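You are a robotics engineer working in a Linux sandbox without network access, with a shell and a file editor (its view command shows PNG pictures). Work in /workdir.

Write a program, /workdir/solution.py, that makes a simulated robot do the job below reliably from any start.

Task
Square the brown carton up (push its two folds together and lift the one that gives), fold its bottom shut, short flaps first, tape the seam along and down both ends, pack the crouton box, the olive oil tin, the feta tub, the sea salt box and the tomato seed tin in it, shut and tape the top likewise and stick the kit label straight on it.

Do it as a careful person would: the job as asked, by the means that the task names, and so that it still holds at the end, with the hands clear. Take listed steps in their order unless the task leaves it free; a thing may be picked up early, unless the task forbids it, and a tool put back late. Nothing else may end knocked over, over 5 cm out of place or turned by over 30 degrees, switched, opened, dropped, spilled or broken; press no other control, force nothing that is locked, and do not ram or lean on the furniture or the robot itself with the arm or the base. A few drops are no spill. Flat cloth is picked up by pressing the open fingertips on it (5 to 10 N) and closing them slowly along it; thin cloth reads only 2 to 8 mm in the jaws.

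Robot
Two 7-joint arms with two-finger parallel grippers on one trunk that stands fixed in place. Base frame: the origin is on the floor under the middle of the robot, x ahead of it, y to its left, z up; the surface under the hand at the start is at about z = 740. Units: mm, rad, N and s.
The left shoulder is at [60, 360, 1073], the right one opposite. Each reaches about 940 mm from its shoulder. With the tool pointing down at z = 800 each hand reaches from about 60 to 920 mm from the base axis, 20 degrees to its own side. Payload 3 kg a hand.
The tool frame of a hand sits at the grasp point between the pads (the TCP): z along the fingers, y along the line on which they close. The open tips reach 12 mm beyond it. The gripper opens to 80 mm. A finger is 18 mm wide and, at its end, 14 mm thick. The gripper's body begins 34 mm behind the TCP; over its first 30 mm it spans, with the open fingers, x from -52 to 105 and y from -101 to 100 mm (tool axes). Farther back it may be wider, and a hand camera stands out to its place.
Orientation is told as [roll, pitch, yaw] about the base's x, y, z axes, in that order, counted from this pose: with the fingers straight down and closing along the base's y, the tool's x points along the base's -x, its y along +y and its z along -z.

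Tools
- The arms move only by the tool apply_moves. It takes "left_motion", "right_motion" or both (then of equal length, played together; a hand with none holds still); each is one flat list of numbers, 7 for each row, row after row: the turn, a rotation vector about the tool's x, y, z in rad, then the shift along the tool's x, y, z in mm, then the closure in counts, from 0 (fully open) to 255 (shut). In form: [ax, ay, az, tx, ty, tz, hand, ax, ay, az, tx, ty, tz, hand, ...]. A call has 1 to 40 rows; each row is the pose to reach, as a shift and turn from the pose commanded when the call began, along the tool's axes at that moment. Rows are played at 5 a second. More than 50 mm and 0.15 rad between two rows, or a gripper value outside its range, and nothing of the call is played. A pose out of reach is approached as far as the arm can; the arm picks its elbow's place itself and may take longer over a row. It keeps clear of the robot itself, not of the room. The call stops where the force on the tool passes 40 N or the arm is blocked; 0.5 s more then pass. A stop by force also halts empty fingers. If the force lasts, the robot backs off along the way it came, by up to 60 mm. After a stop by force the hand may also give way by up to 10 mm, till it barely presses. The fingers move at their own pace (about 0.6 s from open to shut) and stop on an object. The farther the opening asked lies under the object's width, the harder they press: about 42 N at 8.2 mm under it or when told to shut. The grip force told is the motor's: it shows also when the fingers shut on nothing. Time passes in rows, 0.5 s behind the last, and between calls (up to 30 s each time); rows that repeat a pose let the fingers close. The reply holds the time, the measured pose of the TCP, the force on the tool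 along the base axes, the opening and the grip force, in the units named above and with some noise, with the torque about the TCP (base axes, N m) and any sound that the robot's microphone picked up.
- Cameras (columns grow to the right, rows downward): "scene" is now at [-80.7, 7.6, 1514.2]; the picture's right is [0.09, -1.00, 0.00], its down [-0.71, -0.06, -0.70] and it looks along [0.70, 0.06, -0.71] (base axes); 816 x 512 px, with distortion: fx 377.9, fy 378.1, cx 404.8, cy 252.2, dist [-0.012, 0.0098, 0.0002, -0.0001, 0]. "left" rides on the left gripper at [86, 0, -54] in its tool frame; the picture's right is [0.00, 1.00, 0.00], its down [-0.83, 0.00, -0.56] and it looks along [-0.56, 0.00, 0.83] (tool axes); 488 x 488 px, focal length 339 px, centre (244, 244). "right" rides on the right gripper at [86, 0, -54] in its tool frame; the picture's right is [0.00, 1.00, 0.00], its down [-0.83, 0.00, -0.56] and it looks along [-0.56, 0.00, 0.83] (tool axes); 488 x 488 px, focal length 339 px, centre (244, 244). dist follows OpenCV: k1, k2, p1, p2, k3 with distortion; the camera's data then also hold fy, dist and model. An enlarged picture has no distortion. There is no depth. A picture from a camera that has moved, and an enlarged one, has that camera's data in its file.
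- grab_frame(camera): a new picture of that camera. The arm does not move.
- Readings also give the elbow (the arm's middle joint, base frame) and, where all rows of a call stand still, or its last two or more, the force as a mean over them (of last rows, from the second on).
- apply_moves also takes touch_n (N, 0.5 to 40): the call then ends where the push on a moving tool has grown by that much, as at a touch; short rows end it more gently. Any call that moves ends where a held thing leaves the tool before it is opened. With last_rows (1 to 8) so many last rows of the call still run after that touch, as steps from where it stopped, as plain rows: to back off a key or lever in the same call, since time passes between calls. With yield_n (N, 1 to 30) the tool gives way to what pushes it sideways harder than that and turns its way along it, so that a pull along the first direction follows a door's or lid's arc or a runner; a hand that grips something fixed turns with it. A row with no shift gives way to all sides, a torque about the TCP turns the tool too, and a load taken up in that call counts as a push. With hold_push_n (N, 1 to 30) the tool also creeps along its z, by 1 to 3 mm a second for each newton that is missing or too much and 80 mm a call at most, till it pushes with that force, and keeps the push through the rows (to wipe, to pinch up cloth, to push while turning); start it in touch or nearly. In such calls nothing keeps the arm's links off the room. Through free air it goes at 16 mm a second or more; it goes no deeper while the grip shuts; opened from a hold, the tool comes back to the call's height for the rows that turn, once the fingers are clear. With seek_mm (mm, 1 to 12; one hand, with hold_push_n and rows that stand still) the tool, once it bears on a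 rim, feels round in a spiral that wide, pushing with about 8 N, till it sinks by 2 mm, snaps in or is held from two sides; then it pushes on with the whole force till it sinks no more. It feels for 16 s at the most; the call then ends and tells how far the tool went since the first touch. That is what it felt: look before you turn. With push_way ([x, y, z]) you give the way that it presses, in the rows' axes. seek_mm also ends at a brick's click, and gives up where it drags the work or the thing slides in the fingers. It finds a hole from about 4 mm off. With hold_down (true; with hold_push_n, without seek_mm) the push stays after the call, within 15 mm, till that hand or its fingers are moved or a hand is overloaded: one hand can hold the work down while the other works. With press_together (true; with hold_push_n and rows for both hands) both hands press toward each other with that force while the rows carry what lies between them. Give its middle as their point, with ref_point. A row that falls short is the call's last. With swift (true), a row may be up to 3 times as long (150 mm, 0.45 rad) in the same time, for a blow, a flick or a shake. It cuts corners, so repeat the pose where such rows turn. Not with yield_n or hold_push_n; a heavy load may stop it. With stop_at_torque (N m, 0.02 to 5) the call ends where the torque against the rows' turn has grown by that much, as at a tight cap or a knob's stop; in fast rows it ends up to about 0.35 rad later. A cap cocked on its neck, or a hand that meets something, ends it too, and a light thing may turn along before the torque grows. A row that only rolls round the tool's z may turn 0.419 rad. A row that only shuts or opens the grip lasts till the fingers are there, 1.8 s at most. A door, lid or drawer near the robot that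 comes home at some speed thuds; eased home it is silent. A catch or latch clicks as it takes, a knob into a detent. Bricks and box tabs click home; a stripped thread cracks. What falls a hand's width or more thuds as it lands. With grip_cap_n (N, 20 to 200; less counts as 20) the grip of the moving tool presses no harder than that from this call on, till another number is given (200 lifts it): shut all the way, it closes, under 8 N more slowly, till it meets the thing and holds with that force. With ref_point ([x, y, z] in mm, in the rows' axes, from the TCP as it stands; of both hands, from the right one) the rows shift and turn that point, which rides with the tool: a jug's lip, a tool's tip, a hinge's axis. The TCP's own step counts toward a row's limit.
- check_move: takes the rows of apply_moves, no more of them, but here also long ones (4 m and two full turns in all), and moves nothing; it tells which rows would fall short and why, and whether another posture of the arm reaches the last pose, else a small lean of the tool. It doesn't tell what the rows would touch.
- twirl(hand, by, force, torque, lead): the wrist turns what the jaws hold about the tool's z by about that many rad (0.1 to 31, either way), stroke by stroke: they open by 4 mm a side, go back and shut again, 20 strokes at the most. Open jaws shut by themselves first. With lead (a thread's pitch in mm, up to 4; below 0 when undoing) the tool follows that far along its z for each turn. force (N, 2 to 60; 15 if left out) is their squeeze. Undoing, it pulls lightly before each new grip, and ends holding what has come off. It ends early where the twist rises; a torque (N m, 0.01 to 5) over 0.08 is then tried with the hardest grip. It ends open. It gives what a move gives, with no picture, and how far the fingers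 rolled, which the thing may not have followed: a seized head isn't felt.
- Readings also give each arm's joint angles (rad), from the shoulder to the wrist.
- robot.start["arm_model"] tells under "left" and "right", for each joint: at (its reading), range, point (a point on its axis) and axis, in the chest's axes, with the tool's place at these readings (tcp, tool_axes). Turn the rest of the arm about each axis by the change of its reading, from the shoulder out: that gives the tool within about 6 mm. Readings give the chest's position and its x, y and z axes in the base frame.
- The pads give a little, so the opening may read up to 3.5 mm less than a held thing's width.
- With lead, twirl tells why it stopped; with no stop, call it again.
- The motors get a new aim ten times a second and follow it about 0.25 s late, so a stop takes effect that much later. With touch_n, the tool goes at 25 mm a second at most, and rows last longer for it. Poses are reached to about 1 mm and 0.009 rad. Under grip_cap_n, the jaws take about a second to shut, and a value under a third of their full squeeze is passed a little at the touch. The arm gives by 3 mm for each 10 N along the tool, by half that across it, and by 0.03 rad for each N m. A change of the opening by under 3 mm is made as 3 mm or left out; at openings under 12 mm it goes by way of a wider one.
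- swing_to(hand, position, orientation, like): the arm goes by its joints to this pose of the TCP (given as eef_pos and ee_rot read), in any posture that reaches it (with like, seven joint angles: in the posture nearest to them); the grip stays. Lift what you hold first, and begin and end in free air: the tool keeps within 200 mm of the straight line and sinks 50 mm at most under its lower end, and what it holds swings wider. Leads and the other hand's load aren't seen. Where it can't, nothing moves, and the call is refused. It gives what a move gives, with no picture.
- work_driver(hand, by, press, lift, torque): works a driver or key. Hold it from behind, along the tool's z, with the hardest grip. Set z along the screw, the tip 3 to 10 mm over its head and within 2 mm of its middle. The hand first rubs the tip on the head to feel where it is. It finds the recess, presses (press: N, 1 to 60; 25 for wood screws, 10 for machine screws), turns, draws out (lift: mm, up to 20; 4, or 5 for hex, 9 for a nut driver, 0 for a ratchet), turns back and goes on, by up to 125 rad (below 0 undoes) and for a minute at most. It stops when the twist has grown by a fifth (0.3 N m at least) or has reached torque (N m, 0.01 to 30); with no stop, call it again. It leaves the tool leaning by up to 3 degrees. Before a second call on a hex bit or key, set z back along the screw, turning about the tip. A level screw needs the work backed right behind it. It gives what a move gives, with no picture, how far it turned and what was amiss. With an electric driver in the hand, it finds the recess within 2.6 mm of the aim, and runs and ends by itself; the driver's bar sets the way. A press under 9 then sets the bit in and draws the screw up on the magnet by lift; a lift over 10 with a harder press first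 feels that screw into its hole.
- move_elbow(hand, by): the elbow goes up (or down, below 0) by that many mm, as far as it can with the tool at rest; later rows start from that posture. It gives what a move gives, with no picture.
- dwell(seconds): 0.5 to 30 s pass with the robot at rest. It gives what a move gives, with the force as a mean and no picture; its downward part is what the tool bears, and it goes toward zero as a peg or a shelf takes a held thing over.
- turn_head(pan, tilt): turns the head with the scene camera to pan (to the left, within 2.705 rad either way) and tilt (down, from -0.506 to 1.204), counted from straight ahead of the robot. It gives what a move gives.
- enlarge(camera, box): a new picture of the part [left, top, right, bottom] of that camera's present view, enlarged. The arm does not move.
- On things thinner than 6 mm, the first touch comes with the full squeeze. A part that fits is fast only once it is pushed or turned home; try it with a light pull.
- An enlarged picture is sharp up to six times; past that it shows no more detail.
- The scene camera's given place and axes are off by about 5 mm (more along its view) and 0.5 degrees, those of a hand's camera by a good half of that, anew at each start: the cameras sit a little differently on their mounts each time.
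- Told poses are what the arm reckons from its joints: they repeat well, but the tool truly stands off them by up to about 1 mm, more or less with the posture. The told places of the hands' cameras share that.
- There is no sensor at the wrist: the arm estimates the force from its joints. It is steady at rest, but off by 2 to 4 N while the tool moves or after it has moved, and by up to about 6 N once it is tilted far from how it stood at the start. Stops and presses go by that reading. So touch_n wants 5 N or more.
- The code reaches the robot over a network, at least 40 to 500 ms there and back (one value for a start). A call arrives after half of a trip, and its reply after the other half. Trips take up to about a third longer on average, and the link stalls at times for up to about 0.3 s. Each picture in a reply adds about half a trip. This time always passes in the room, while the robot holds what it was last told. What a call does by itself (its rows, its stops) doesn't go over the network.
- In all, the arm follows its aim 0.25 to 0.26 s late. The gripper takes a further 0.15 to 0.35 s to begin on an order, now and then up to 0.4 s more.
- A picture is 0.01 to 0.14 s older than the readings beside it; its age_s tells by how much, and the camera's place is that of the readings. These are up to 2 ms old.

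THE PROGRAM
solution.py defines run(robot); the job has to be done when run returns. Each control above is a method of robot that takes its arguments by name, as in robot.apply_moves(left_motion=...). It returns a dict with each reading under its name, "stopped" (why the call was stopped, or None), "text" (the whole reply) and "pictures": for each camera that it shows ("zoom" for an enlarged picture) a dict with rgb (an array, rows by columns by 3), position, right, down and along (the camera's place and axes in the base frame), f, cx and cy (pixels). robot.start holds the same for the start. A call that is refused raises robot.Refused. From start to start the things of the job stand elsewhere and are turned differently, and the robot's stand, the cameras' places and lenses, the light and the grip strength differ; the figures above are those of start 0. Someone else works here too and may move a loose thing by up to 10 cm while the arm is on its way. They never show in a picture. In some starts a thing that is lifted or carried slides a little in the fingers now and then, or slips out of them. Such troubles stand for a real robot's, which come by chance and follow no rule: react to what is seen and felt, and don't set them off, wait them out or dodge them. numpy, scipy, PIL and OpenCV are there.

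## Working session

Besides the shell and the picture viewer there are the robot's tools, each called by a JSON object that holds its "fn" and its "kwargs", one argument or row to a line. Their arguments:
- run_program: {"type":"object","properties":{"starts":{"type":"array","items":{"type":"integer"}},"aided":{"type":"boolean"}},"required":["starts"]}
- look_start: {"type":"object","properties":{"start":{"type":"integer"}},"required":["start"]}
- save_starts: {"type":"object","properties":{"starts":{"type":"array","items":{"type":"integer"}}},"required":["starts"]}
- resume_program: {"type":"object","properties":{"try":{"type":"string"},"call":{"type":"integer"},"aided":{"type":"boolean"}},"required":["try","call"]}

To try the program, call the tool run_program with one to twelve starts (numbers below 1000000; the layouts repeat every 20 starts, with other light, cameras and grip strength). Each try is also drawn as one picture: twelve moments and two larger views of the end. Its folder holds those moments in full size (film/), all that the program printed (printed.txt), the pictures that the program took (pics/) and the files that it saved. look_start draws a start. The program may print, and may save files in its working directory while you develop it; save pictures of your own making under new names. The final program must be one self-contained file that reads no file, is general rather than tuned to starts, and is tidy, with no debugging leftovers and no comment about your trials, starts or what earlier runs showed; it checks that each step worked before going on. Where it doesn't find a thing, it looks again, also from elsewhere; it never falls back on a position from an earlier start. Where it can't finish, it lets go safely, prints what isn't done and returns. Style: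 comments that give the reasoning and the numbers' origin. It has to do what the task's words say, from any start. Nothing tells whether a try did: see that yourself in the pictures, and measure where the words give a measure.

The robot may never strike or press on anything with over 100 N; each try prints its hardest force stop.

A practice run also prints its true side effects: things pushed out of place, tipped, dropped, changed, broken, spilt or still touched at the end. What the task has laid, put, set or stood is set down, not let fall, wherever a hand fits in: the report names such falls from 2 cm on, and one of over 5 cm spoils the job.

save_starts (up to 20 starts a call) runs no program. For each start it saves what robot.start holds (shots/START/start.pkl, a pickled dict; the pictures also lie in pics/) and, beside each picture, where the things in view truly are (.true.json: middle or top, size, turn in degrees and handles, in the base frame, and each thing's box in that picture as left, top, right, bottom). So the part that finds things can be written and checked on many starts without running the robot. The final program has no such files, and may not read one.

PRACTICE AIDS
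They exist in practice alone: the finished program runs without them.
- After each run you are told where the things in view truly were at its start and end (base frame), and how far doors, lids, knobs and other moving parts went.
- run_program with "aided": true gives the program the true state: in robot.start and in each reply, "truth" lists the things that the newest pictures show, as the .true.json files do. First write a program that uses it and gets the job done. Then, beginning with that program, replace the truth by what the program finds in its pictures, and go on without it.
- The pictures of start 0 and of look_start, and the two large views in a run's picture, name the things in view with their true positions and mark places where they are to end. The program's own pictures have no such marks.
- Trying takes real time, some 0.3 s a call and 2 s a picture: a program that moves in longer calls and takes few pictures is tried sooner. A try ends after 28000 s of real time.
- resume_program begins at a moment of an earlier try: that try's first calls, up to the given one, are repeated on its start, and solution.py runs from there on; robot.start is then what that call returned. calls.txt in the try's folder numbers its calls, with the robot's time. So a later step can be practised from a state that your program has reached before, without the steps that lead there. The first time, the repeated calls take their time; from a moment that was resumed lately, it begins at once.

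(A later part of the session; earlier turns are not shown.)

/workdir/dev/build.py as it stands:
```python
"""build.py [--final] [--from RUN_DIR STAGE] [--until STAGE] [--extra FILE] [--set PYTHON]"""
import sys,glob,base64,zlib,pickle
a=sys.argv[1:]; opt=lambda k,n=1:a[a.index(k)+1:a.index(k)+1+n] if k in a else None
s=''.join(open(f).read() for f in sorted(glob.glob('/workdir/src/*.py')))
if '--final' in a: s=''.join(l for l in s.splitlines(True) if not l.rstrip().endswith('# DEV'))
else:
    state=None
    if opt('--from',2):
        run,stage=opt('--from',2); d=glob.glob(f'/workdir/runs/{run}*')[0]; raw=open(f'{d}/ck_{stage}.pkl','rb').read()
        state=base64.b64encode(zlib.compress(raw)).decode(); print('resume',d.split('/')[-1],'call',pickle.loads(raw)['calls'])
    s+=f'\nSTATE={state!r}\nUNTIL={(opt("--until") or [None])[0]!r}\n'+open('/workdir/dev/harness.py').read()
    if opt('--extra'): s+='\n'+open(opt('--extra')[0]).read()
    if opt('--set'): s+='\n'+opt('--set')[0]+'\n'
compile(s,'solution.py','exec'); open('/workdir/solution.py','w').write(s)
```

```bash
cd /workdir && cat src/00_head.py src/05_box.py src/20_move.py src/65_shut.py src/90_run.py
```

```text
"""Erect, tape, pack and label the brown carton with two arms.

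Units are mm, N and degrees unless a name says otherwise. A pose is (position, axes) in the base
frame; a step of a path is (position, axes, jaw opening).
"""
import contextlib
import functools
import itertools

import cv2
import numpy as np
from scipy import ndimage
from scipy.optimize import least_squares
from scipy.sparse import coo_matrix
from scipy.sparse.csgraph import connected_components
from scipy.spatial import cKDTree
from scipy.spatial.distance import cdist
from scipy.spatial.transform import Rotation

HANDS = ('left', 'right')
SIDE = {'left': 1, 'right': -1}
OTHER = {'left': 'right', 'right': 'left'}
TABLE = 740.0
X, Y, Z = np.eye(3)
DOWN = np.diag([-1.0, 1.0, -1.0])  # tool axes at roll = pitch = yaw = 0


class Unfinished(Exception):
    """A step did not work and cannot be put right."""


def sin(a):
    return np.sin(np.radians(a))


def cos(a):
    return np.cos(np.radians(a))


def turn(axis, a):
    """Rotation by a about base axis 0, 1 or 2; a may be an array."""
    i, j = (axis + 1) % 3, (axis + 2) % 3
    m = np.zeros(np.shape(a) + (3, 3))
    m[..., axis, axis] = 1
    m[..., i, i] = m[..., j, j] = cos(a)
    m[..., j, i] = sin(a)
    m[..., i, j] = -sin(a)
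    return m


def rx(a):
    return turn(0, a)


def ry(a):
    return turn(1, a)


def rz(a):
    return turn(2, a)


def norm(v):
    return np.linalg.norm(v, axis=-1)


def unit(v):
    v = np.asarray(v, float)
    return v / norm(v)[..., None]


def wrap(a, period=360):
    return (a + period / 2) % period - period / 2


def axes(z, x):
    """Tool axes with the fingers along z and the camera toward x."""
    z = unit(z)
    x = unit(np.asarray(x, float) - z * np.dot(x, z))
    return np.c_[x, np.cross(z, x), z]


def rotvec(m):
    return Rotation.from_matrix(m).as_rotvec()


def rotmat(v):
    return Rotation.from_rotvec(v).as_matrix()


class Box:
    """A block: its middle, its axes and its size along them."""

    CORNERS = np.array(list(itertools.product((-1, 1), repeat=3)))

    def __init__(self, centre, axes, size):
        self.centre, self.axes, self.half = np.array(centre, float), axes, np.array(size, float) / 2

    def at(self, local):
        return self.centre + np.asarray(local, float) @ self.axes.T

    def corners(self):
        return self.at(self.CORNERS * self.half)

    def yaw(self):
        return np.degrees(np.arctan2(self.axes[1, 0], self.axes[0, 0]))

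    def distance(self, points):
        """How far points lie outside; below 0 inside."""
        e = np.abs((points - self.centre) @ self.axes) - self.half
        return norm(np.maximum(e, 0)) + np.minimum(e.max(-1), 0)

    def hides(self, points, eye):
        """Whether the block lies between the eye and the points; its own outline stays seen."""
        a, d = (eye - self.centre) @ self.axes, (points - eye) @ self.axes + 1e-9
        half = np.maximum(self.half - 0.7, 0.05)
        t0, t1 = (-half - a) / d, (half - a) / d
        enter, leave = np.minimum(t0, t1).max(-1), np.maximum(t0, t1).min(-1)
        return (enter < leave) & (enter < 1) & (leave > 0)

    def edges(self, foot=True):
        """The edges as pairs of ends; without those that stand on the table unless foot."""
        ends = [(a, b) for a, b in itertools.combinations(self.CORNERS, 2)
                if np.abs(a - b).sum() == 2 and (foot or a[2] + b[2] > -2)]
        return self.at(np.array(ends) * self.half)


def top_of(box):
    return box.corners()[:, 2].max()


def standing(xy, yaw, size, foot=TABLE):
    return Box([xy[0], xy[1], foot + size[2] / 2], rz(yaw), size)


# ---------------------------------------------------------------------------------------------
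# Moving

FAST, SLOW, CREEP = 45, 11, 3  # mm a row. A knock rises by about 5 N for each mm a row.
NO_LOAD = np.zeros((0, 4))


class Stopped(Exception):
    """A move did not get to its end."""


def shifted(step, by, opening=None):
    return step[0] + by, step[1], step[2] if opening is None else opening


def back(step, by, opening=None):
    """The step drawn back along the fingers."""
    return shifted(step, -by * step[1][:, 2], opening)


def between(a, b, part):
    return a[0] + (b[0] - a[0]) * part, a[1] @ rotmat(rotvec(a[1].T @ b[1]) * part), b[2]


def distance(a, b):
    """Shift (mm) and turn (rad) between two poses."""
    return norm(b[0] - a[0]), norm(rotvec(a[1].T @ b[1]))


def filled(paths, pace, turning=None):
    """Paths of equal length with steps put in, so that none is longer than the pace."""
    turning = turning or min(0.14, max(0.05, pace / 130))
    out = [[p[0]] for p in paths]
    for i in range(1, len(paths[0])):
        n = max(int(np.ceil(max(s / pace, t / turning, 1e-3))) for s, t in (distance(p[i - 1], p[i]) for p in paths))
        for o, p in zip(out, paths):
            o += [between(p[i - 1], p[i], k / n) for k in range(1, n + 1)]
    return out


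class Arms:
    """Keeps each hand's aim, as rows are counted from it, and the last readings."""

    def __init__(self, robot):
        self.robot, self.reading = robot, robot.start
        self.aim = {h: (*self.pose(h), 80) for h in HANDS}
        self.load = {h: NO_LOAD for h in HANDS}
        self.width = {}  # the opening with which a hand took what it holds
        self.heard = ''

    def pose(self, hand):
        turned = Rotation.from_euler('xyz', self.reading[hand + '_ee_rot']).as_matrix()
        return np.array(self.reading[hand + '_eef_pos'], float), turned @ DOWN

    def joints(self, hand):
        return np.array(self.reading[hand + '_joint angles'], float)

    def force(self, hand):
        return np.array(self.reading[hand + '_ft_force'], float)

    def opening(self, hand):
        return self.reading[hand + '_opening']

    def balls(self, hand):
        return all_balls(self.joints(hand), hand, self.load[hand])

    def anchor(self, *hands):
        """Count from where a free hand really is; that takes out its sag and its lag."""
        for h in hands:
            self.aim[h] = (*self.pose(h), self.aim[h][2])

    def take(self, reply):
        self.reading = reply
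        self.heard += ' '.join(t for t in reply['text'].split('\n') if t.startswith('heard'))

    def trouble(self):
        """Why the last call was stopped, or None. A thing can also slip out between two calls."""
        empty = [h for h, width in self.width.items() if self.opening(h) < width - 8]
        return f'({empty[0]} hand): the held thing left the tool' if empty else self.reading['stopped']

    def rows(self, hand, steps):
        p0, r0, _ = self.aim[hand]
        return [float(v) for p, r, opening in steps
                for v in (*rotvec(r0.T @ r), *(r0.T @ (p - p0)), round(255 * (1 - opening / 80)))]

    def move(self, pace=SLOW, rest=1, touch=None, cap=None, **paths):
        """Take one hand or both through their steps. With touch, tells whether a touch ended it."""
        hands = list(paths)
        steps = filled([[self.aim[h]] + list(paths[h]) for h in hands], pace)
        steps = [s[1:] + s[-1:] * rest for s in steps]
        options = {k: v for k, v in (('touch_n', touch), ('grip_cap_n', cap)) if v}
        for i in range(0, len(steps[0]), 40):
            part = {h: s[i:i + 40] for h, s in zip(hands, steps)}
            self.take(self.robot.apply_moves(**{h + '_motion': self.rows(h, s) for h, s in part.items()}, **options))
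            self.aim.update({h: s[-1] for h, s in part.items()})
            why = self.trouble()
            if not why and any(np.greater(distance(self.pose(h), self.aim[h]), (16, 0.12)).any() for h in hands):
                why = 'out of reach'
            if why:
                self.anchor(*hands)
                if touch and 'as much as was asked' in why:
                    return True
                raise Stopped(why)
        return False

    def jaws(self, cap=None, rest=3, **openings):
        for last in (False, True):  # the jolt of jaws that meet a thing can stop the call
            try:
                return self.move(rest=rest, cap=cap, **{h: [shifted(self.aim[h], 0, o)] for h, o in openings.items()})
            except Stopped as why:
                if last or 'passed its limit' not in str(why):
                    raise

    def press(self, force, reach, rest=None, **ways):
        """Feel forward, each hand along its way, till it pushes with the force; False if none is met.

        The arms give by about 0.3 mm for each newton. rest: the forces that were read in free air.
        """
        rest, gone = rest or {h: self.force(h) for h in ways}, dict.fromkeys(ways, 0.0)
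        for _ in range(25):
            lack = {h: force + (self.force(h) - rest[h]) @ way for h, way in ways.items()}
            if all(-0.5 * force < miss < 0.15 * force for miss in lack.values()):
                return True
            if max(gone.values()) > reach:
                break
            step = {h: np.clip(0.28 * miss, -3, 3) for h, miss in lack.items()}
            gone = {h: gone[h] + step[h] for h in ways}
            self.move(CREEP, **{h: [shifted(self.aim[h], step[h] * way)] for h, way in ways.items()})
        return False

    def nudge(self, pace=SLOW, **shifts):
        self.move(pace, **{h: [shifted(self.aim[h], by)] for h, by in shifts.items()})

    def ease(self, pace=SLOW, **paths):
        """Move in free air as far as it goes: the steps need not be reached."""
        for hand, path in paths.items():
            try:
                self.move(pace, **{hand: path})
            except Stopped as why:
                if 'left the tool' in str(why):
                    raise

    def lift(self, level, *hands):
        self.ease(FAST, **{h: [shifted(self.aim[h], Z * (level - self.aim[h][0][2]))] for h in hands
                           if self.aim[h][0][2] < level})

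    def swing(self, hand, goal):
        """Go to a posture. swing_to takes only ways on which the tool goes nearly straight, so go in legs.

        Nor does it fold the elbow as far as plain rows do; there they take over.
        """
        at = self.joints(hand)
        todo = list(np.linspace(at, goal, int(np.abs(goal - at).max() / 0.9) + 2)[1:])
        while todo:
            p, r = tool_pose(todo[0], hand)
            try:
                self.take(self.robot.swing_to(hand=hand, position=p.tolist(), like=todo[0].tolist(),
                                              orientation=Rotation.from_matrix(r @ DOWN).as_euler('xyz').tolist()))
            except self.robot.Refused:
                if np.abs(todo[0] - at).max() > 0.2:
                    todo.insert(0, (at + todo[0]) / 2)
                    continue
                if max(at[3], todo[0][3]) < 2.8:
                    return False
                self.ease(25, **{hand: [(p, r, self.aim[hand][2])]})
            self.anchor(hand)
            if self.trouble():
                raise Stopped(self.trouble())
            at = todo.pop(0)
        return True

    def travel(self, hand, path, boxes, alone):
        """Go to the path's first step, round the blocks, in a posture that suits the whole path.

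        alone: the other arm stays where it is while this one is on the path.
        """
        other = self.balls(OTHER[hand])
        q, margin, _ = follow(filled([path], 60, 0.25)[0], hand, boxes, other if alone else None)
        if margin.max(initial=-1) < -0.2:
            raise Stopped(f'no posture of the {hand} arm fits')

        def gap(q):
            return ball_gap(*all_balls(q, hand, self.load[hand]), boxes, other)

        worth = posture_worth(q, np.minimum(margin, gap(q) / 50 + 0.1))
        goal = q[(worth - 0.04 * norm(q - self.joints(hand))).argmax()]
        for need in (30, 55, 80, 15):  # where the robot refuses a way, it wants more room from itself
            way = route(self.joints(hand), goal, gap, need)
            if way and all(self.swing(hand, corner) for corner in way[1:]):
                break
        else:
            if norm(self.joints(hand) - goal) > 0.5:
                raise Stopped(f'no free way for the {hand} arm')
        self.move(**{hand: [path[0]]})
        self.anchor(hand)


# ---------------------------------------------------------------------------------------------
# Folding the flaps

def fold_flaps(job):
    """Fold the short flaps, then the long ones over them.

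    A long flap jams on the short ones' side edges unless these are right down, and all spring back.
    So each hand holds a short flap down with one finger while its jaws bend the near long flap over.
    """
    arms, c = job.arms, job.come_to_carton(lambda c: {h: c.folding(SIDE[h]) for h in HANDS})

    def both(*pose, **more):
        return [c.straddle(SIDE[h], *pose, **more) for h in HANDS]

    def edge(hand, opening, roll, **more):
        return c.straddle(SIDE[hand], 89.5, 22.5, opening, roll, **more)

    def unhook(hand):
        """The inner finger is wedged between the two flaps. Drawn upward, it would take the carton along."""
        step = edge(hand, 14, 38)
        arms.move(rest=3, **{hand: [step, shifted(step, 4 * SIDE[hand] * step[1][:, 1])]})
        arms.move(5, **{hand: [edge(hand, 14, 38, up=8, out=14)]})

    arms.jaws(rest=0, cap=200, left=24, right=24)
    arms.move(25, **pair([both(0, 35, 24, gap=35)]))
    arms.move(**pair([both(0, 35, 24, gap=6)] + [both(a, 35, 24) for a in range(0, 26, 5)]))
    arms.jaws(left=7, right=7)
    arms.move(**pair([both(a, np.interp(a, (25, 70, 89.5), (35, 19, 22.5)), 7) for a in np.linspace(30, 89.5, 13)]))
    arms.jaws(left=0, right=0)
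    arms.move(**pair([both(89.5, 22.5, 0, roll) for roll in np.linspace(0, 38, 11)]))
    # The long flap now holds the short ones. The left hand takes it higher up and bends it further.
    unhook('left')
    arms.move(left=[edge('left', 22, 37, up=20, out=14), edge('left', 22, 36, up=42)])
    arms.jaws(left=0)
    unhook('right')
    arms.move(right=[edge('right', 22, 37, up=25, out=50)])
    arms.move(left=[shifted(edge('left', 0, roll, up=42), -1.5 * Z) for roll in (40, 45, 50, 55)])
    # The right hand takes the flap over, shuts it, and pins the carton down against the next push.
    c.flaps[:] = 54, 0, 88, 88
    arms.nudge(25, right=c.frame @ (0, -20, 70))
    job.go(right=[shifted(c.push(-1, 53, 30), 75 * Z), c.push(-1, 53), c.push(-1, 90)])
    arms.move(25, right=[c.push(-1, 53, 25)])
    arms.move(right=[c.push(-1, 53, gap) for gap in (8, 4, 0)])
    arms.jaws(left=22)
    arms.move(left=[edge('left', 22, 54, up=42, out=50)])
    arms.move(right=[c.push(-1, a) for a in range(55, 91, 5)] + [c.push(-1, 90, gap) for gap in (-3, -6)])
    c.flaps[0] = 90
    arms.nudge(25, left=c.frame @ (0, 20, 70))
    job.go(left=[shifted(c.push(1, 0, 20), 70 * Z), c.push(1, 0), c.push(1, 90)])
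    arms.move(25, left=[c.push(1, 0, 20)])
    arms.move(left=[c.push(1, 0, 6)] + [c.push(1, a) for a in range(0, 91, 5)] + [c.push(1, 90, -3)])
    arms.move(**pair([[c.push(SIDE[h], a) for h in HANDS] for a in range(88, 29, -5)]))
    arms.move(25, **{h: [shifted(c.push(SIDE[h], 30, 15), c.frame @ (0, SIDE[h] * 40, 80))] for h in HANDS})


def shut(job):
    """Creased to 90 degrees, the long flaps spring back half way; that keeps the short ones down."""
    for _ in range(3):
        fold_flaps(job)
        flaps = job.look_at_carton(job.carton.with_flaps(CREASED), (7, 4, 1, 7)).flaps
        if flaps[:2].min() > 30 and flaps[2:].min() > 70:
            return
    raise Unfinished('the flaps do not stay folded')


# ---------------------------------------------------------------------------------------------
# The whole job

STAGES = ((survey, 'finding the things'), (square_up, 'opening the carton'), (stand_square, 'squaring it up'),
          (shut, 'folding the bottom'), (tape, 'taping the bottom'), (turn_upright, 'turning it upright'),
          (stand_square, 'standing it where it is packed'), (pack, 'packing'), (shut, 'folding the top'), (tape, 'taping the top'), (stick_label, 'sticking on the label'))


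def give_up(job):
    """Set down what the hands hold, and take them out of the work."""
    job.withdraw('')
    for hand, name in list(job.held.items()):
        if name == 'tape gun':
            put_gun_back(job)
        elif name in GOODS:
            set_aside(job, name)
        else:
            job.let_go(hand, 40)
    job.stand_by(*HANDS)


def run(robot):
    job = Job(robot)
    for i, (stage, _) in enumerate(STAGES):
        try:
            job.attempt(stage)
        except Unfinished as why:
            print(f'Not done ({why}):', ', '.join(words for _, words in STAGES[i:]))
            with contextlib.suppress(Unfinished):
                job.attempt(give_up)
            return
    print('The carton is packed, taped and labelled.')
```

```bash
cd /workdir && cat dev/harness.py; ./py dev/build.py --final; awk 'length>120 {print FILENAME": "FNR": "length}' src/*.py; wc solution.py; grep -n "note(\|DEBUG\|_P\b\|_f(\|true_\|DEV" solution.py
```

```text
# ======== dev harness ========
import pickle as _pk, zlib as _z, base64 as _b64, sys as _sys, types as _ty, io as _io, traceback as _tb, time as _tm
class _Proxy:
    def __init__(s, robot, calls):
        s._r, s.calls, s.start, s.Refused, s.truth, s.refused = robot, calls, robot.start, robot.Refused, {}, 0
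        s.note(robot.start); s.log = open('log.txt', 'w')
    def note(s, r):
        T = r.get('truth') or []
        if isinstance(T, dict): T = T.get('things', T)
        s.new = {t['name']: t for t in T}; s.truth.update(s.new)
    was = {}
    def changes(s, r):
        out = ''
        for n, t in s.new.items():
            if n not in (*GOODS, 'brown carton', 'green tape gun', 'kit label'): continue
            p, where, a = np.array(t['centre']), 'at', np.array([t['yaw'], t['tilt']], float)
            for h in HANDS:
                if h + '_eef_pos' in r and r[h + '_finger_force'] > 5 and n != 'brown carton' and len(_J.arms.load[h]) and norm(p - r[h + '_eef_pos']) < (70 if n in ('green tape gun', 'kit label') else 40):
                    R = Rotation.from_euler('xyz', r[h + '_ee_rot']).as_matrix() @ DOWN
                    p, where = (p - r[h + '_eef_pos']) @ R, 'IN' + h[0]
                    if n == 'green tape gun': p = np.r_[p, (np.array(t['handles'][0]) - r[h + '_eef_pos']) @ R]
            if where == 'at' and 'left_eef_pos' not in r and s.was.get(n, ('at',))[0] != 'at': continue
            o = s.was.get(n)
            if o is None or o[0] != where or norm(o[1] - p) > (3.5 if where == 'at' else 2.8) or (where == 'at' and np.abs(wrap(a - o[2])).max() > 2.5):
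                out += f" [{n.split()[-2]} {where} {_f(p)} y{a[0]:.0f} t{a[1]:.0f}" + (f" d{norm(o[1] - p):.0f}" if o and o[0] == where else '') + ']'; s.was[n] = where, p, a
        return out
    def __getattr__(s, name):
        f = getattr(s._r, name)
        def g(**kw):
            try: r = f(**kw)
            except s.Refused as e:
                s.refused += 1; s.calls += REFUSED_COUNTS; print('refused', name, str(e)[:100], file=s.log); raise
            s.calls += 1; s.note(r)
            fr = _sys._getframe(1); chain = []
            while fr and fr.f_code.co_name != 'run': chain.append(fr.f_code.co_name); fr = fr.f_back
            t = f"{s.calls} {'<'.join(c for c in chain if c[0] != '<')} "
            if 'left_eef_pos' in r and name != 'grab_frame':
                t += f"t{r['time']} " + ' '.join(f"{h[0]}:{_f(r[h+'_eef_pos'])} F {_f(r[h+'_ft_force'])} o{r[h+'_opening']:.0f}" for h in HANDS)
            t += ' '.join(' ' + l for l in r.get('text', '').split('\n') if l.startswith('heard') or 'fall short' in l) + (' STOP ' + r['stopped'][:110] if r.get('stopped') else '')
            print(t + s.changes(r), file=s.log, flush=True)
            return r
        return g
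REFUSED_COUNTS = 0
MID = 0
def prepare(job): pass
def _f(v, d=0): return ' '.join(f'%.{d}f' % x for x in v)
def true_carton():
    T = _P.truth; t = T.get('brown carton')
    if not t: return ''
    a = {''.join(w[0] for w in n.split()[2:]): round(v['now']) for n, v in T.items() if 'now' in v and abs(v['now']) > 0.5}
    return f"TRUE C {_f(t['centre'])} y{t['yaw']:.0f} t{t['tilt']} " + ' '.join(f'{k}={v}' for k, v in sorted(a.items()))
def true_gun():
    t = _P.truth['green tape gun']; o, G = gun_at(_J.arms.pose('right'), _J.grip['right'])
    note('gun off', _f((np.array(t['centre']) - o) @ G - (-141.5, 49.5, 0), 1), '| handle', _f((np.array(t['handles'][0]) - o) @ G - (-234, 32.7, 0), 1), 'green tape gun' in _P.new)
def snap(name): pass
def note(*a):
    if not QUIET or str(a[0]).startswith('FAILED'): print(*a)
    print('#', *a, file=_P.log, flush=True)
QUIET = True
def film(name, P, r=200):
    c = _J.eyes.wide; u = c.project(np.array(P, float)); k = r * c.f / norm(np.array(P) - c.eye)
    p = _P.enlarge(camera='scene', box=[int(v) for v in np.r_[np.clip(u - k * np.array([1.6, 1]), 0, c.size), np.clip(u + k * np.array([1.6, 1]), 0, c.size)]])
    cv2.imwrite(f'f{_P.calls:04d}_{name}.png', p['pictures']['zoom']['rgb'][..., ::-1])
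_mod = _ty.ModuleType('sol'); _sys.modules['sol'] = _mod
for _n, _c in list(globals().items()):
    if isinstance(_c, type) and _c.__module__ == __name__: _c.__module__ = 'sol'; setattr(_mod, _n, _c)
class _Pickler(_pk.Pickler):
    def persistent_id(s, o):
        if isinstance(o, _Proxy): return 'robot'
        if isinstance(o, dict) and 'pictures' in o: return 'reading'
        if isinstance(o, np.ndarray) and o.size > 100000: return 'none'
class _Unpickler(_pk.Unpickler):
    def persistent_load(s, k): return {'robot': _P, 'reading': _P.start, 'none': None}[k]
_VIEWS = open('views.pk', 'wb'); _view = Eyes.view; _STAGE = ['']
def _saving(self, picture, camera):
    v = _view(self, picture, camera)
    _pk.dump(dict(rgb=cv2.imencode('.png', v.rgb[..., ::-1])[1], f=v.f, cx=v.centre[0], cy=v.centre[1], position=v.told[0], right=v.told[1][:, 0], down=v.told[1][:, 1], along=v.told[1][:, 2], tag=camera,
                       screen=cv2.imencode('.png', v.screen.astype(np.uint8))[1], call=_P.calls, stage=_STAGE[0], truth=dict(_P.truth), new=list(_P.new), poses={h: (*self.arms.pose(h), self.arms.opening(h)) for h in HANDS},
                       carton=_J.carton and dict(_J.carton.__dict__)), _VIEWS); _VIEWS.flush()
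    return v
Eyes.view = _saving
def run(robot):
    global _P, _J
    _t0 = _tm.time()
    st = _pk.loads(_z.decompress(_b64.b64decode(STATE))) if STATE else None
    _P = _Proxy(robot, st['calls'] if st else 0)
    _J = job = _Unpickler(_io.BytesIO(st['job'])).load() if st else Job(_P)
    names = 'survey square_up stand_square shut_bottom tape_bottom turn_upright stand_again pack shut_top tape_top stick_label'.split()
    if st: _P.truth = {**st['truth'], **_P.truth}; job.__dict__ = {**Job(_P).__dict__, **job.__dict__}
    if MID:
        _P.calls = MID; job.arms = job.eyes.arms = Arms(_P)
        job.arms.aim = {h: (*job.arms.pose(h), round(job.arms.opening(h))) for h in HANDS}
        prepare(job)
    try:
        for i, (stage, _) in enumerate(STAGES):
            if st and i < names.index(st['stage']): continue
            _STAGE[0] = names[i]
            f = _io.BytesIO(); _Pickler(f).dump(job)
            _pk.dump(dict(calls=_P.calls, stage=names[i], job=f.getvalue(), truth=_P.truth), open(f'ck_{names[i]}.pkl', 'wb'))
            if names[i] == UNTIL: break
            print('#####', names[i], file=_P.log, flush=True)
            job.attempt(globals()[stage.__name__])
        else: print('ALL DONE')
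    except Exception as e:
        note('FAILED in', _STAGE[0], 'call', _P.calls, repr(e)[:300], [f'{f.name}:{f.lineno}' for f in _tb.extract_tb(e.__traceback__)[1:]])
        try: film('fail', [550, -30, 850], 330)
        except Exception: pass
    finally:
        _pk.dump(dict(mounts=job.eyes.mounts, tints=job.eyes.tints), open('views.pkl', 'wb'))
        print('calls', _P.calls, 'refused', _P.refused, 't', job.arms.reading['time'], 'wall %.0f' % (_tm.time() - _t0))
src/10_arm.py: 151: 121
src/10_arm.py: 153: 126
src/10_arm.py: 157: 126
src/35_find.py: 189: 121
src/40_steps.py: 73: 122
src/45_plan.py: 28: 121
src/45_plan.py: 45: 126
src/45_plan.py: 140: 127
src/45_plan.py: 147: 131
src/45_plan.py: 171: 129
src/45_plan.py: 198: 122
src/50_job.py: 85: 135
src/55_goods.py: 42: 129
src/55_goods.py: 60: 125
src/55_goods.py: 77: 125
src/67_tape.py: 164: 259
src/67_tape.py: 201: 219
src/67_tape.py: 206: 127
src/67_tape.py: 232: 129
src/67_tape.py: 286: 130
src/70_pack.py: 60: 266
src/70_pack.py: 76: 126
src/70_pack.py: 91: 133
src/75_label.py: 72: 127
src/75_label.py: 73: 185
src/90_run.py: 8: 171
  2739  17582 131225 solution.py
```

```bash
cd /workdir && cat src/45_plan.py src/50_job.py
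```

```text
# ---------------------------------------------------------------------------------------------
# Choosing where to work

ROOM_NEEDED = 14  # between a hand and a thing: twice what the pictures and the arm may be off
WRIST_SKIN = np.array([(48 * cos(a), 48 * sin(a), z) for a in range(0, 360, 20) for z in range(-240, -110, 20)])


def underside(steps, boxes=()):
    """The lowest points, one for each 8 mm square, of the hands at the steps and of the blocks."""
    p = np.concatenate([np.r_[hand_points(s), s[0] + WRIST_SKIN @ s[1].T] for s in steps] + [skin(b) for b in boxes])
    p = p[p[:, 2].argsort()]
    return p[np.unique((p[:, :2] / 8).round(), axis=0, return_index=True)[1]]


def spread_out(points, places):
    """Points given about the origin, at each of the places (x, y, yaw)."""
    return points @ np.swapaxes(rz(places[:, 2]), 1, 2) + np.c_[places[:, :2], 0 * places[:, 2]][:, None]


def grid_of(xs, ys, yaws):
    return np.array(list(itertools.product(xs, ys, yaws)), float)


def margin(boxes=(), other=None, **paths):
    """The least margin of the arms along their paths, each in its best posture."""
    return min(follow(filled([path], 80, 0.3)[0], hand, boxes, other)[1].max(initial=-1) for hand, path in paths.items())


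def erecting_margin(flat, tube):
    """Opening the tube and standing it on end are one long way; on the whole of it a joint may get to its limit."""
    way = erecting(flat, tube)
    return min(margin(**pair(way[:4])), margin(**pair(way[4:])), margin(**pair(way)) + 0.15)


def taping_margin(c):
    """The margin of the arms in taping. It is least where they cross, as the tape goes down the left end."""
    run = [placed(GUN_GRIP, *c.gun(*way)) for way in TAPE_WAY]
    first, worst, _ = follow(filled([run], 80, 0.3)[0], 'right')
    if worst.max(initial=-1) < 0:
        return -1
    crossing = follow(filled([run[:7]], 80, 0.3)[0], 'right')[2][posture_worth(first, worst).argmax()]
    # The robot keeps its arms some 8 mm further apart than their balls are.
    return min(worst.max(), margin((), all_balls(crossing, 'right', NO_LOAD), left=[c.steadying(70), c.steadying(-8)]) - 0.08)


def packing_margin(c):
    """The margin of the arms in the open carton. At best the wrist clears its flaps by 5 mm."""
    paths = {'left': c.reaching_in(LOWEST, 1) + c.reaching_in(LOWEST, -1)[2:], 'right': c.reaching_in(LOWEST, 0)}
    return min(margin(**paths), 4 * margin(c.outline()[1], **paths))


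def turning_margin(start, goal, height):
    return margin(**pair(turn_over(Carton(start[:2], start[2], True), Carton(goal[:2], goal[2], False), height)))


def carton_zone(bottom_up, height):
    """The room for the carton and its flaps and, given their height, for the hands that turn it over."""
    hands = [] if height is None else [s for gap in (0, 20) for s in (
        wall_grip(Z * height, 0, 0, gap) if bottom_up else wall_grip(Z * (2 * TABLE + 190 - height), 0, 180, gap))]
    return underside(hands, [standing((0, 0), 0, (200, 262, 10)), standing((0, 0), 0, (310, 250, 10), TABLE + 180)])


def grasp(box, turned):
    """Jaws from above across one of the goods, with 7 mm to spare on each side and their tips 17 mm down it."""
    return box.at((0, 0, box.half[2] - 5)), box.axes @ rz(turned) @ DOWN, min(80, 2 * box.half[1] + 14)


def gap_to(blocks, *steps):
    points = np.concatenate([hand_points(s) for s in steps])
    return min(box.distance(points).min() for box in blocks)


def graspable(box, blocks):
    return max(gap_to(blocks, grasp(box, turned)) for turned in (0, 180)) >= 7


class Choice:
    """A place with its cost, the goods that are in the way there, and the room that is needed."""

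    def __init__(self, place, cost, hinder, zone):
        self.place, self.cost, self.hinder, self.zone = place, cost, hinder, zone


class Room:
    """What stands on the table, as lists of blocks by name, and the choice of places between it."""

    def __init__(self, things, front):
        self.things, self.front = things, front

    def without(self, *names):
        return Room({name: boxes for name, boxes in self.things.items() if name not in names}, self.front)

    def blocks(self):
        return [box for boxes in self.things.values() for box in boxes]

    def gap(self, points):
        return min(box.distance(points).min() for box in self.blocks())

    def crowding(self, points, places, need=ROOM_NEEDED):
        """For each thing, by how much it is too near to the points at each of the places."""
        short = {}
        for name, boxes in self.things.items():
            gap = np.full(len(places), float(need))
            for box in boxes:
                low = points[points[:, 2] < box.corners()[:, 2].max() + need]
                if len(low):
                    close = np.flatnonzero(norm(places[:, :2] - box.centre[:2])
                                           < norm(low[:, :2]).max() + norm(box.half) + need)
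                    for i in np.array_split(close, len(close) // 100 + 1):
                        gap[i] = np.minimum(gap[i], box.distance(spread_out(low, places[i])).min(1, initial=need))
            short[name] = need - gap
        return short

    def sweeping(self, size, start, places):
        """Like crowding, for a block that is slid to the places. It may stay as near as it lies now."""
        rim = skin(standing((0, 0), 0, size))
        rim = rim[(oblong(rim[:, :2], 0, size[:2]) > -1) & (rim[:, 2] > TABLE + size[2] - 1)]
        rim[:, 2] = TABLE + 10
        now = self.crowding(rim, start[None], 8)
        along = [self.crowding(rim, start + (places - start) * part, 8) for part in (0.2, 0.4, 0.7, 1)]
        return {name: 6 * np.maximum(0, np.max([a[name] for a in along], 0) - now[name] - 1) for name in now}

    def overhang(self, places, size):
        """The cost of standing with a footprint of this size within 15 mm of the table's edge."""
        depth = size[0] / 2 * np.abs(cos(places[:, 2])) + size[1] / 2 * np.abs(sin(places[:, 2]))
        return 20 * np.maximum(0, self.front + 15 + depth - places[:, 0])

    def choose(self, places, cost, zone, margin_at, *more):
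        """The cheapest place. Too little room costs, and so does a margin in the joints under 0.2 rad.

        To set one of the goods aside costs 100, or 200 if it is hard to get at. more: further results of crowding.
        """
        short = self.crowding(zone, places)
        for name, s in itertools.chain(*(m.items() for m in more)):
            short[name] = np.maximum(short[name], s)
        for name, s in short.items():
            if name in GOODS:
                cost = cost + np.where(s > 3, 200 - 100 * graspable(self.things[name][0], self.without(name).blocks()), 10 * s)
            else:
                cost = cost + 15 * s + 3 * s * s
        best, least = None, np.inf
        for i in np.argsort(cost)[:150]:
            if cost[i] >= least:
                break
            least, best = min((least, best), (cost[i] + np.interp(margin_at(places[i]), (-1, 0, 0.1, 0.2), (3000, 400, 60, 0)), i))
        return Choice(places[best], least, {name for name in short if name in GOODS and short[name][best] > 3},
                      spread_out(zone, places[best:best + 1])[0])

    def for_squaring(self, flat):
        """Where to square the carton, which can be slid there."""
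        places = np.r_[[flat], flat * (1, 1, 0) + grid_of(range(-200, 61, 20), range(-120, 221, 20),
                                                          np.unique([-8, 0, 8, round(flat[2])]))]
        way = norm((places - flat) * (1, 1, 2))
        steps = [s for angle in (2, 20, 55, 75, 100, 126) for s in folds((0, 0, 0), angle)] + folds((0, 0, 0), 2, gap=9)
        choice = self.choose(places, 0.3 * way + 30 * (way > 0) + self.overhang(places, (130, 413)), underside(steps),
                             lambda p: erecting_margin(p, (590, 0, 25)),
                             self.sweeping((275, 413, 13), flat, places))
        choice.zone = np.concatenate([choice.zone] + [skin(flat_block(p)) for p in np.linspace(flat, choice.place, 4)])
        return choice

    def hemming(self, places):
        """Like crowding, for the goods that could not be grasped beside the upright carton."""
        def gap(points):
            return block.distance((points - places[:, None] * (1, 1, 0)) @ rz(places[:, 2])).min(1)

        block, fixed, short = Carton((0, 0), 0, False).block(), self.without(*GOODS).blocks(), {}
        for name in GOODS.keys() & self.things.keys():
            box = self.things[name][0]
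            free = [gap(underside([step])) > ROOM_NEEDED for step in (grasp(box, 0), grasp(box, 180)) if gap_to(fixed, step) > 7]
            short[name] = 10.0 * ~np.any(free + [gap(box.centre) > 190], 0)  # further off, it can be drawn out
        return short

    def for_work(self, bottom_up, height=None, landing=None):
        """Where the carton is to be folded and taped. Bottom up, it is also taken from there to its landing."""
        places, c = grid_of(range(490, 691, 20), range(-160, 121, 20), range(10, 36, 5)), Carton((0, 0), 0, bottom_up)
        # By the time that the top is shut the goods are inside, and for the tape the gun is in the hand.
        guns = [c.gun(*way) for way in TAPE_WAY]
        more = [self.without(*GOODS).crowding(underside(c.folding(1) + c.folding(-1) + [c.push(1, 0, 30)]), places),
                self.without('tape gun', *GOODS).crowding(
                    underside([placed(GUN_GRIP, *g) for g in guns], [b for g in guns for b in gun_boxes(*g)]), places),
                {} if bottom_up else self.hemming(places)]

        def margin_at(p):
            there = Carton(p[:2], p[2], bottom_up)
            return min(taping_margin(there), margin(**{h: there.folding(SIDE[h]) for h in HANDS}),
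                       turning_margin(p, landing, height) if bottom_up else packing_margin(there))

        # The arms have most freedom with the carton about here.
        cost = norm((places - (595, -10, 22)) * (0.25, 0.2, 1.5)) + self.overhang(places, (2 * FLANK, 2 * END))
        choice = self.choose(places, cost, carton_zone(bottom_up, height), margin_at, *more)
        if not bottom_up:  # what is set aside must leave room for the hand beside the carton
            choice.zone = skin(standing(choice.place, choice.place[2], (2 * FLANK + 140, 2 * END + 140, 1)))
        return choice

    def for_turning(self, start=None):
        """The height of the grip; the places from and to which the carton is turned over, and where it is then packed."""
        packing, options = self.for_work(False), []
        room = self.without(*packing.hinder)
        places = np.r_[[packing.place], grid_of(range(410, 691, 20), range(-160, 161, 20), range(-10, 36, 5))]
        way = norm((places - packing.place) * (1, 1, 2))
        cost = 0.2 * way + 40 * (way > 0) + self.overhang(places, (2 * FLANK, 2 * END))
        carrying = room.sweeping((2 * FLANK, 2 * END, 100), packing.place, places)
        for height in (850, 865, 880):
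            landing = room.choose(places, cost, carton_zone(False, height),
                                  lambda p: turning_margin(p if start is None else start, p, height), carrying)
            left = room.without(*landing.hinder)
            before = (left.for_work(True, height, landing.place) if start is None
                      else left.choose(start[None], np.zeros(1), carton_zone(True, height), lambda p: 1))
            options.append((height, before, landing, packing))
        return min(options, key=lambda o: o[1].cost + o[2].cost)

    def for_tube(self, flat, goal):
        """Where to stand the tube on end, before it is squared and carried to its goal."""
        places = goal * (1, 1, 0) + grid_of(range(-80, 81, 20), range(-100, 101, 20), range(20, 51, 10))
        zone = underside([s for steps in tube_release((0, 0), 0) for s in steps],
                         [standing((0, 0), -44, (200, 300, 10)), standing((0, 0), -64, (130, 385, 10))])
        cost = norm((places - np.r_[goal[:2], 45]) * (0.2, 0.2, 1)) + self.overhang(places - (0, 0, 44), (200, 300))
        return self.choose(places, cost, zone, lambda p: erecting_margin(flat, p))

    def for_good(self, box, hand, clutter, zones=(), sliding=False):
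        """One of the goods at a place where the hand can grasp it, clear of the clutter and of the zones."""
        start = np.r_[box.centre[:2], box.yaw()]
        if sliding:
            places = start + grid_of(range(-120, 121, 15), range(-120, 121, 15), [0])
        else:
            places = grid_of(np.arange(self.front + 60, 850, 25), SIDE[hand] * np.arange(-100, 580, 25),
                             start[2] + np.arange(-60, 91, 30))
        own = standing((0, 0), 0, 2 * box.half)
        short = [self.crowding(underside([grasp(own, turned)], [own]), places) for turned in (0, 180)]
        cost = 50 * np.minimum(*[sum(s.values()) for s in short]) + norm((places - start) * (1, 1, 0.3))
        if sliding:
            cost += 20 * sum(self.sweeping(2 * box.half, start, places).values())
        rim = spread_out(own.corners()[::2], places)
        rim = np.concatenate([rim, (rim + rim[:, [1, 3, 0, 2]]) / 2], 1)[..., :2]
        taken = np.concatenate([clutter, *zones])
        cost += 100 * np.maximum(0, 35 - cKDTree(taken[taken[:, 2] < TABLE + 60][:, :2]).query(rim)[0].min(1))
        # The clutter may be tall enough to meet the hand, which reaches well from 300 to 700 mm from its shoulder.
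        cost += 4 * np.maximum(0, 130 - cKDTree(clutter[:, :2]).query(places[:, :2])[0])
        cost += 10 * np.maximum(0, np.abs(norm(places[:, :2] - (MIRROR[hand] @ SHOULDER)[:2]) - 500) - 200)
        best = places[(cost + self.overhang(places, 2 * box.half + 30)).argmin()]
        return standing(best, best[2], 2 * box.half)


# ---------------------------------------------------------------------------------------------
# Keeping track of the table

def above(x, y, z, yaw=0, pitch=0, hand='left'):
    """A step with open jaws pointing down, told for the left hand and mirrored for the right."""
    return np.array([x, y * SIDE[hand], z], float), rz(yaw * SIDE[hand]) @ ry(pitch) @ DOWN, 80


STAND_BY = (380, 540, 1100)  # here a hand is out of the head's sight of the table
# Turning the hands between the pictures tells where the cameras sit on them.
FIRST_LOOKS = (STAND_BY, (430, 330, 1080), (450, 240, 1080, -60), (600, 260, 1080, -130), (520, 300, 1060, -50, 30),
               (560, 190, 1100, 0, -8))
FURTHER_LOOKS = ((450, 520, 1020, 0, 15), (620, 480, 1020, -50, 15), (420, 400, 1000, 50), (680, 330, 1050, -20, 20),
                 (340, 200, 1020, 0, 15))


CLEAR_LEVEL = TABLE + 290  # over the flaps of the carton, whichever way up it stands
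ANYWHERE = standing((600, 0), 0, (760, 1500, 190))  # the room that a lost thing may take up
CARTON_SEEN = 0.42  # a right fit shows over half of the edges, a wrong one a third at most


class Job:
    """The robot, and where the things were last seen."""

    def __init__(self, robot):
        self.arms = Arms(robot)
        self.eyes = Eyes(self.arms)
        self.room, self.seen, self.views = Room({}, 0), {}, []
        self.carton = self.clutter = self.tube_place = self.work_place = None
        self.gun_home = None
        self.zones = []  # points that the hands and the carton are going to need
        self.aloft = False  # whether the carton is in the air between the hands
        self.held, self.grip = {}, {}  # for each hand: the name of what it holds, and how it holds it
        self.packed = {}  # the goods in the carton, as blocks in its axes

    def put(self, name, place):
        self.seen[name], self.room.things[name] = place, THINGS[name][1](place)

    def remove(self, name):
        self.room.things.pop(name, None)

    def hold(self, hand, name, grip, balls):
        self.remove(name)
        self.held[hand], self.grip[hand], self.arms.load[hand] = name, grip, np.array(balls, float)
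        self.arms.width[hand] = self.arms.opening(hand)

    def let_go(self, hand, opening):
        self.held.pop(hand, None)
        self.arms.width.pop(hand, None)
        self.arms.load[hand] = NO_LOAD
        self.arms.jaws(**{hand: opening})

    def withdraw(self, why):
        """After a stop, take the hands out of the work. What they still hold, they keep."""
        arms = self.arms
        if self.aloft:
            self.aloft = False
            arms.move(touch=8, **{h: [shifted(arms.aim[h], -160 * Z)] for h in HANDS})
        arms.take(arms.robot.dwell(seconds=1.5))  # jaws that have lost a thing shut, and the thing comes to rest
        for hand in HANDS:
            if self.held.get(hand) == 'kit label':
                if f'({hand} hand): the held thing left' in why:
                    self.let_go(hand, 14)
            elif arms.aim[hand][2] == 0 and arms.opening(hand) < arms.width.get(hand, 90) - 8:
                self.let_go(hand, min(80, arms.opening(hand) + 14))
        for hand in HANDS[::-1]:  # the left hand may be holding the carton against the right one
            centres, radii = arms.balls(hand)
            low = CLEAR_LEVEL - (centres[:, 2] - radii)[len(ARM_RADII):].min()
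            if low > 0:
                arms.ease(6, **{hand: [shifted(back(arms.aim[hand], 30), 20 * Z)]})
                arms.ease(25, **{hand: [shifted(arms.aim[hand], max(0, low - 20) * Z)]})

    def attempt(self, step, *more):
        """Do a step; where a move of it is stopped, withdraw and do it again."""
        why = None
        for _ in range(5):
            try:
                if why:
                    self.withdraw(why)
                return step(self, *more)
            except (Stopped, self.arms.robot.Refused) as stop:
                why = str(stop)
                note('AGAIN', step.__name__, why[:90], [f'{f.name}:{f.lineno}' for f in _tb.extract_tb(stop.__traceback__)[1:]])  # DEV
        raise Unfinished(why)

    def round_about(self, *without):
        """The room with the carton in it, and without these things."""
        room = self.room.without(*without)
        room.things['carton'] = [self.carton.block()] if self.carton else []
        return room

    def blocks(self, *without):
        return self.round_about(*without).blocks()

    def go(self, *more, **paths):
        """Take the hands, one after the other, to the first steps of their paths. more: further blocks to go round."""
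        blocks = self.room.blocks() + list(more) + (self.carton.outline()[1] if self.carton else [])
        for hand, path in paths.items():
            self.arms.travel(hand, path, blocks, len(paths) == 1)

    def stand_by(self, *hands):
        self.go(**{h: [above(*STAND_BY, hand=h)] for h in hands})

    def seek(self, name, views, reach=None):
        """Find a thing within reach of where it was, or anywhere."""
        find, _, size = THINGS[name]
        area = WHOLE_TABLE if reach is None else near(THINGS[name][1](self.seen[name])[0].centre, size + reach)
        place = find(views, area, self.blocks(name))
        if place is not None:
            self.put(name, place)
        return place is not None

    def search(self, names, views=(), hands=HANDS):
        """Look from more and more places till the things are found."""
        views = list(views)
        for look in (None,) + FURTHER_LOOKS:
            if look:
                self.go(ANYWHERE, **{h: [above(*look, hand=h)] for h in hands})
                views += [self.eyes.hand(h) for h in hands]
            names = [name for name in names if not self.seek(name, views)]
            if not names:
                return
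        raise Unfinished('cannot find the ' + ' or the '.join(names))

    def find_again(self, name):
        hands = [h for h in HANDS if h not in self.held]
        self.remove(name)
        self.arms.lift(CLEAR_LEVEL, *hands)
        self.go(ANYWHERE, **{h: [above(*STAND_BY, hand=h)] for h in hands})
        self.search([name], self.overview(170) + [self.eyes.hand(h) for h in hands], hands)

    def look(self, name, hands):
        """Look at a thing again from where the hands are; tells by how much it has moved."""
        old = THINGS[name][1](self.seen[name])
        views = [self.eyes.hand(h) for h in hands]
        if not self.seek(name, views, 15):
            views.append(self.eyes.scene(near(old[0].centre, THINGS[name][2] + 120)))
            if not self.seek(name, views, 120):
                self.find_again(name)
                return np.inf
        return max(cdist(a.corners(), b.corners()).min(1).max() for a, b in zip(old, self.room.things[name]))

    def overview(self, nearest=300):
        return [self.eyes.scene((nearest, 1000, y - 200, y + 200), TABLE + 120) for y in (430, 0, -430)]

    def look_round(self):
        """Someone may have moved something; tells whether it is so."""
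        self.stand_by(*HANDS)
        views, before = self.overview() + [self.eyes.hand(h) for h in HANDS], dict(self.room.things)
        for name in THINGS.keys() & before.keys():
            old = self.seen[name]
            if self.seek(name, views, 15) or self.seek(name, views, 120):
                if cdist(before[name][0].corners(), self.room.things[name][0].corners()).min(1).max() < 9:
                    self.put(name, old)  # that came from closer pictures
        return any(norm(before[name][0].centre - self.room.things[name][0].centre) > 0 for name in before)

    def see_carton(self, hands, spread=(5, 3, 1, 4)):
        """Measure the carton from where the hands are; tells by how much its corners have moved."""
        old, blocks = self.carton, self.room.blocks()
        self.views = [self.eyes.hand(h) for h in hands] + [self.eyes.scene(near(old.xy, 190), old.origin[2] + FLAP)]
        # Once the flaps are creased, tape may hold them down or not.
        guesses = [old] + [old.with_flaps(CREASED if old.taped else SHUT, not old.taped)] * int(old.flaps.min() > 30)
        c, quality = max((find_carton(self.views, g, blocks, spread) for g in guesses), key=lambda f: f[1])
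        if quality < CARTON_SEEN:
            note('carton not there q%.2f' % quality)  # DEV
            self.views[-1] = self.eyes.scene(near(old.xy, 290), old.origin[2] + FLAP)
            c, quality = max((search_carton(self.views, g, blocks, spread) for g in guesses), key=lambda f: f[1])
        note('carton', _f(c.xy), _f([c.yaw, c.skew], 1), _f(c.flaps), c.taped, 'q%.2f' % quality, true_carton())  # DEV
        if quality < CARTON_SEEN:
            raise Unfinished('cannot find the carton')
        self.carton = c
        return norm(c.xy - old.xy) + 2.6 * abs(c.yaw - old.yaw)

    def look_at_carton(self, guess, spread=(7, 4, 1, 4)):
        """Measure the carton well, with the hands over its ends."""
        self.carton = guess
        for _ in range(3):
            self.go(**{h: [self.carton.view_from(SIDE[h])] for h in HANDS})
            if self.see_carton(HANDS, spread) < 50:
                break
        return self.carton

    def come_to_carton(self, paths):
        """Take the hands to the first steps of paths(carton), and see that it has stayed where it was."""
        for _ in range(4):
            c = self.carton
            self.go(**paths(c))
            if self.see_carton(list(paths(c))) < 7:
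                self.carton = c
                return c
            if not self.held:
                self.look_at_carton(self.carton)
        raise Unfinished('the carton does not stay in its place')


def survey(job):
    """Look at the table from all sides, calibrate the cameras and find everything."""
    arms, eyes = job.arms, job.eyes
    arms.move(FAST, **{h: [(np.r_[arms.aim[h][0][:2] - (30, 0), STAND_BY[2]], arms.aim[h][1], 80),
                           above(*STAND_BY, hand=h)] for h in HANDS})
    eyes.aim_head()
    views = job.overview()
    for look in FIRST_LOOKS:
        arms.move(FAST, **{h: [above(*look, hand=h)] for h in HANDS})
        views += [eyes.hand(h) for h in HANDS]
    eyes.mounts, eyes.tints = calibrate(views), tints(views)
    for v in views:
        v.tint(eyes.tints[v.camera])
    job.search(THINGS, views)
    job.room.front = find_front(views, job.blocks())
    leaflet = find_leaflet(views, job.room.front)
    if leaflet:  # only an obstacle, which need not be there
        job.room.things['leaflet'] = [leaflet]
    job.clutter = find_clutter(views, job.blocks(), job.room.front)
```

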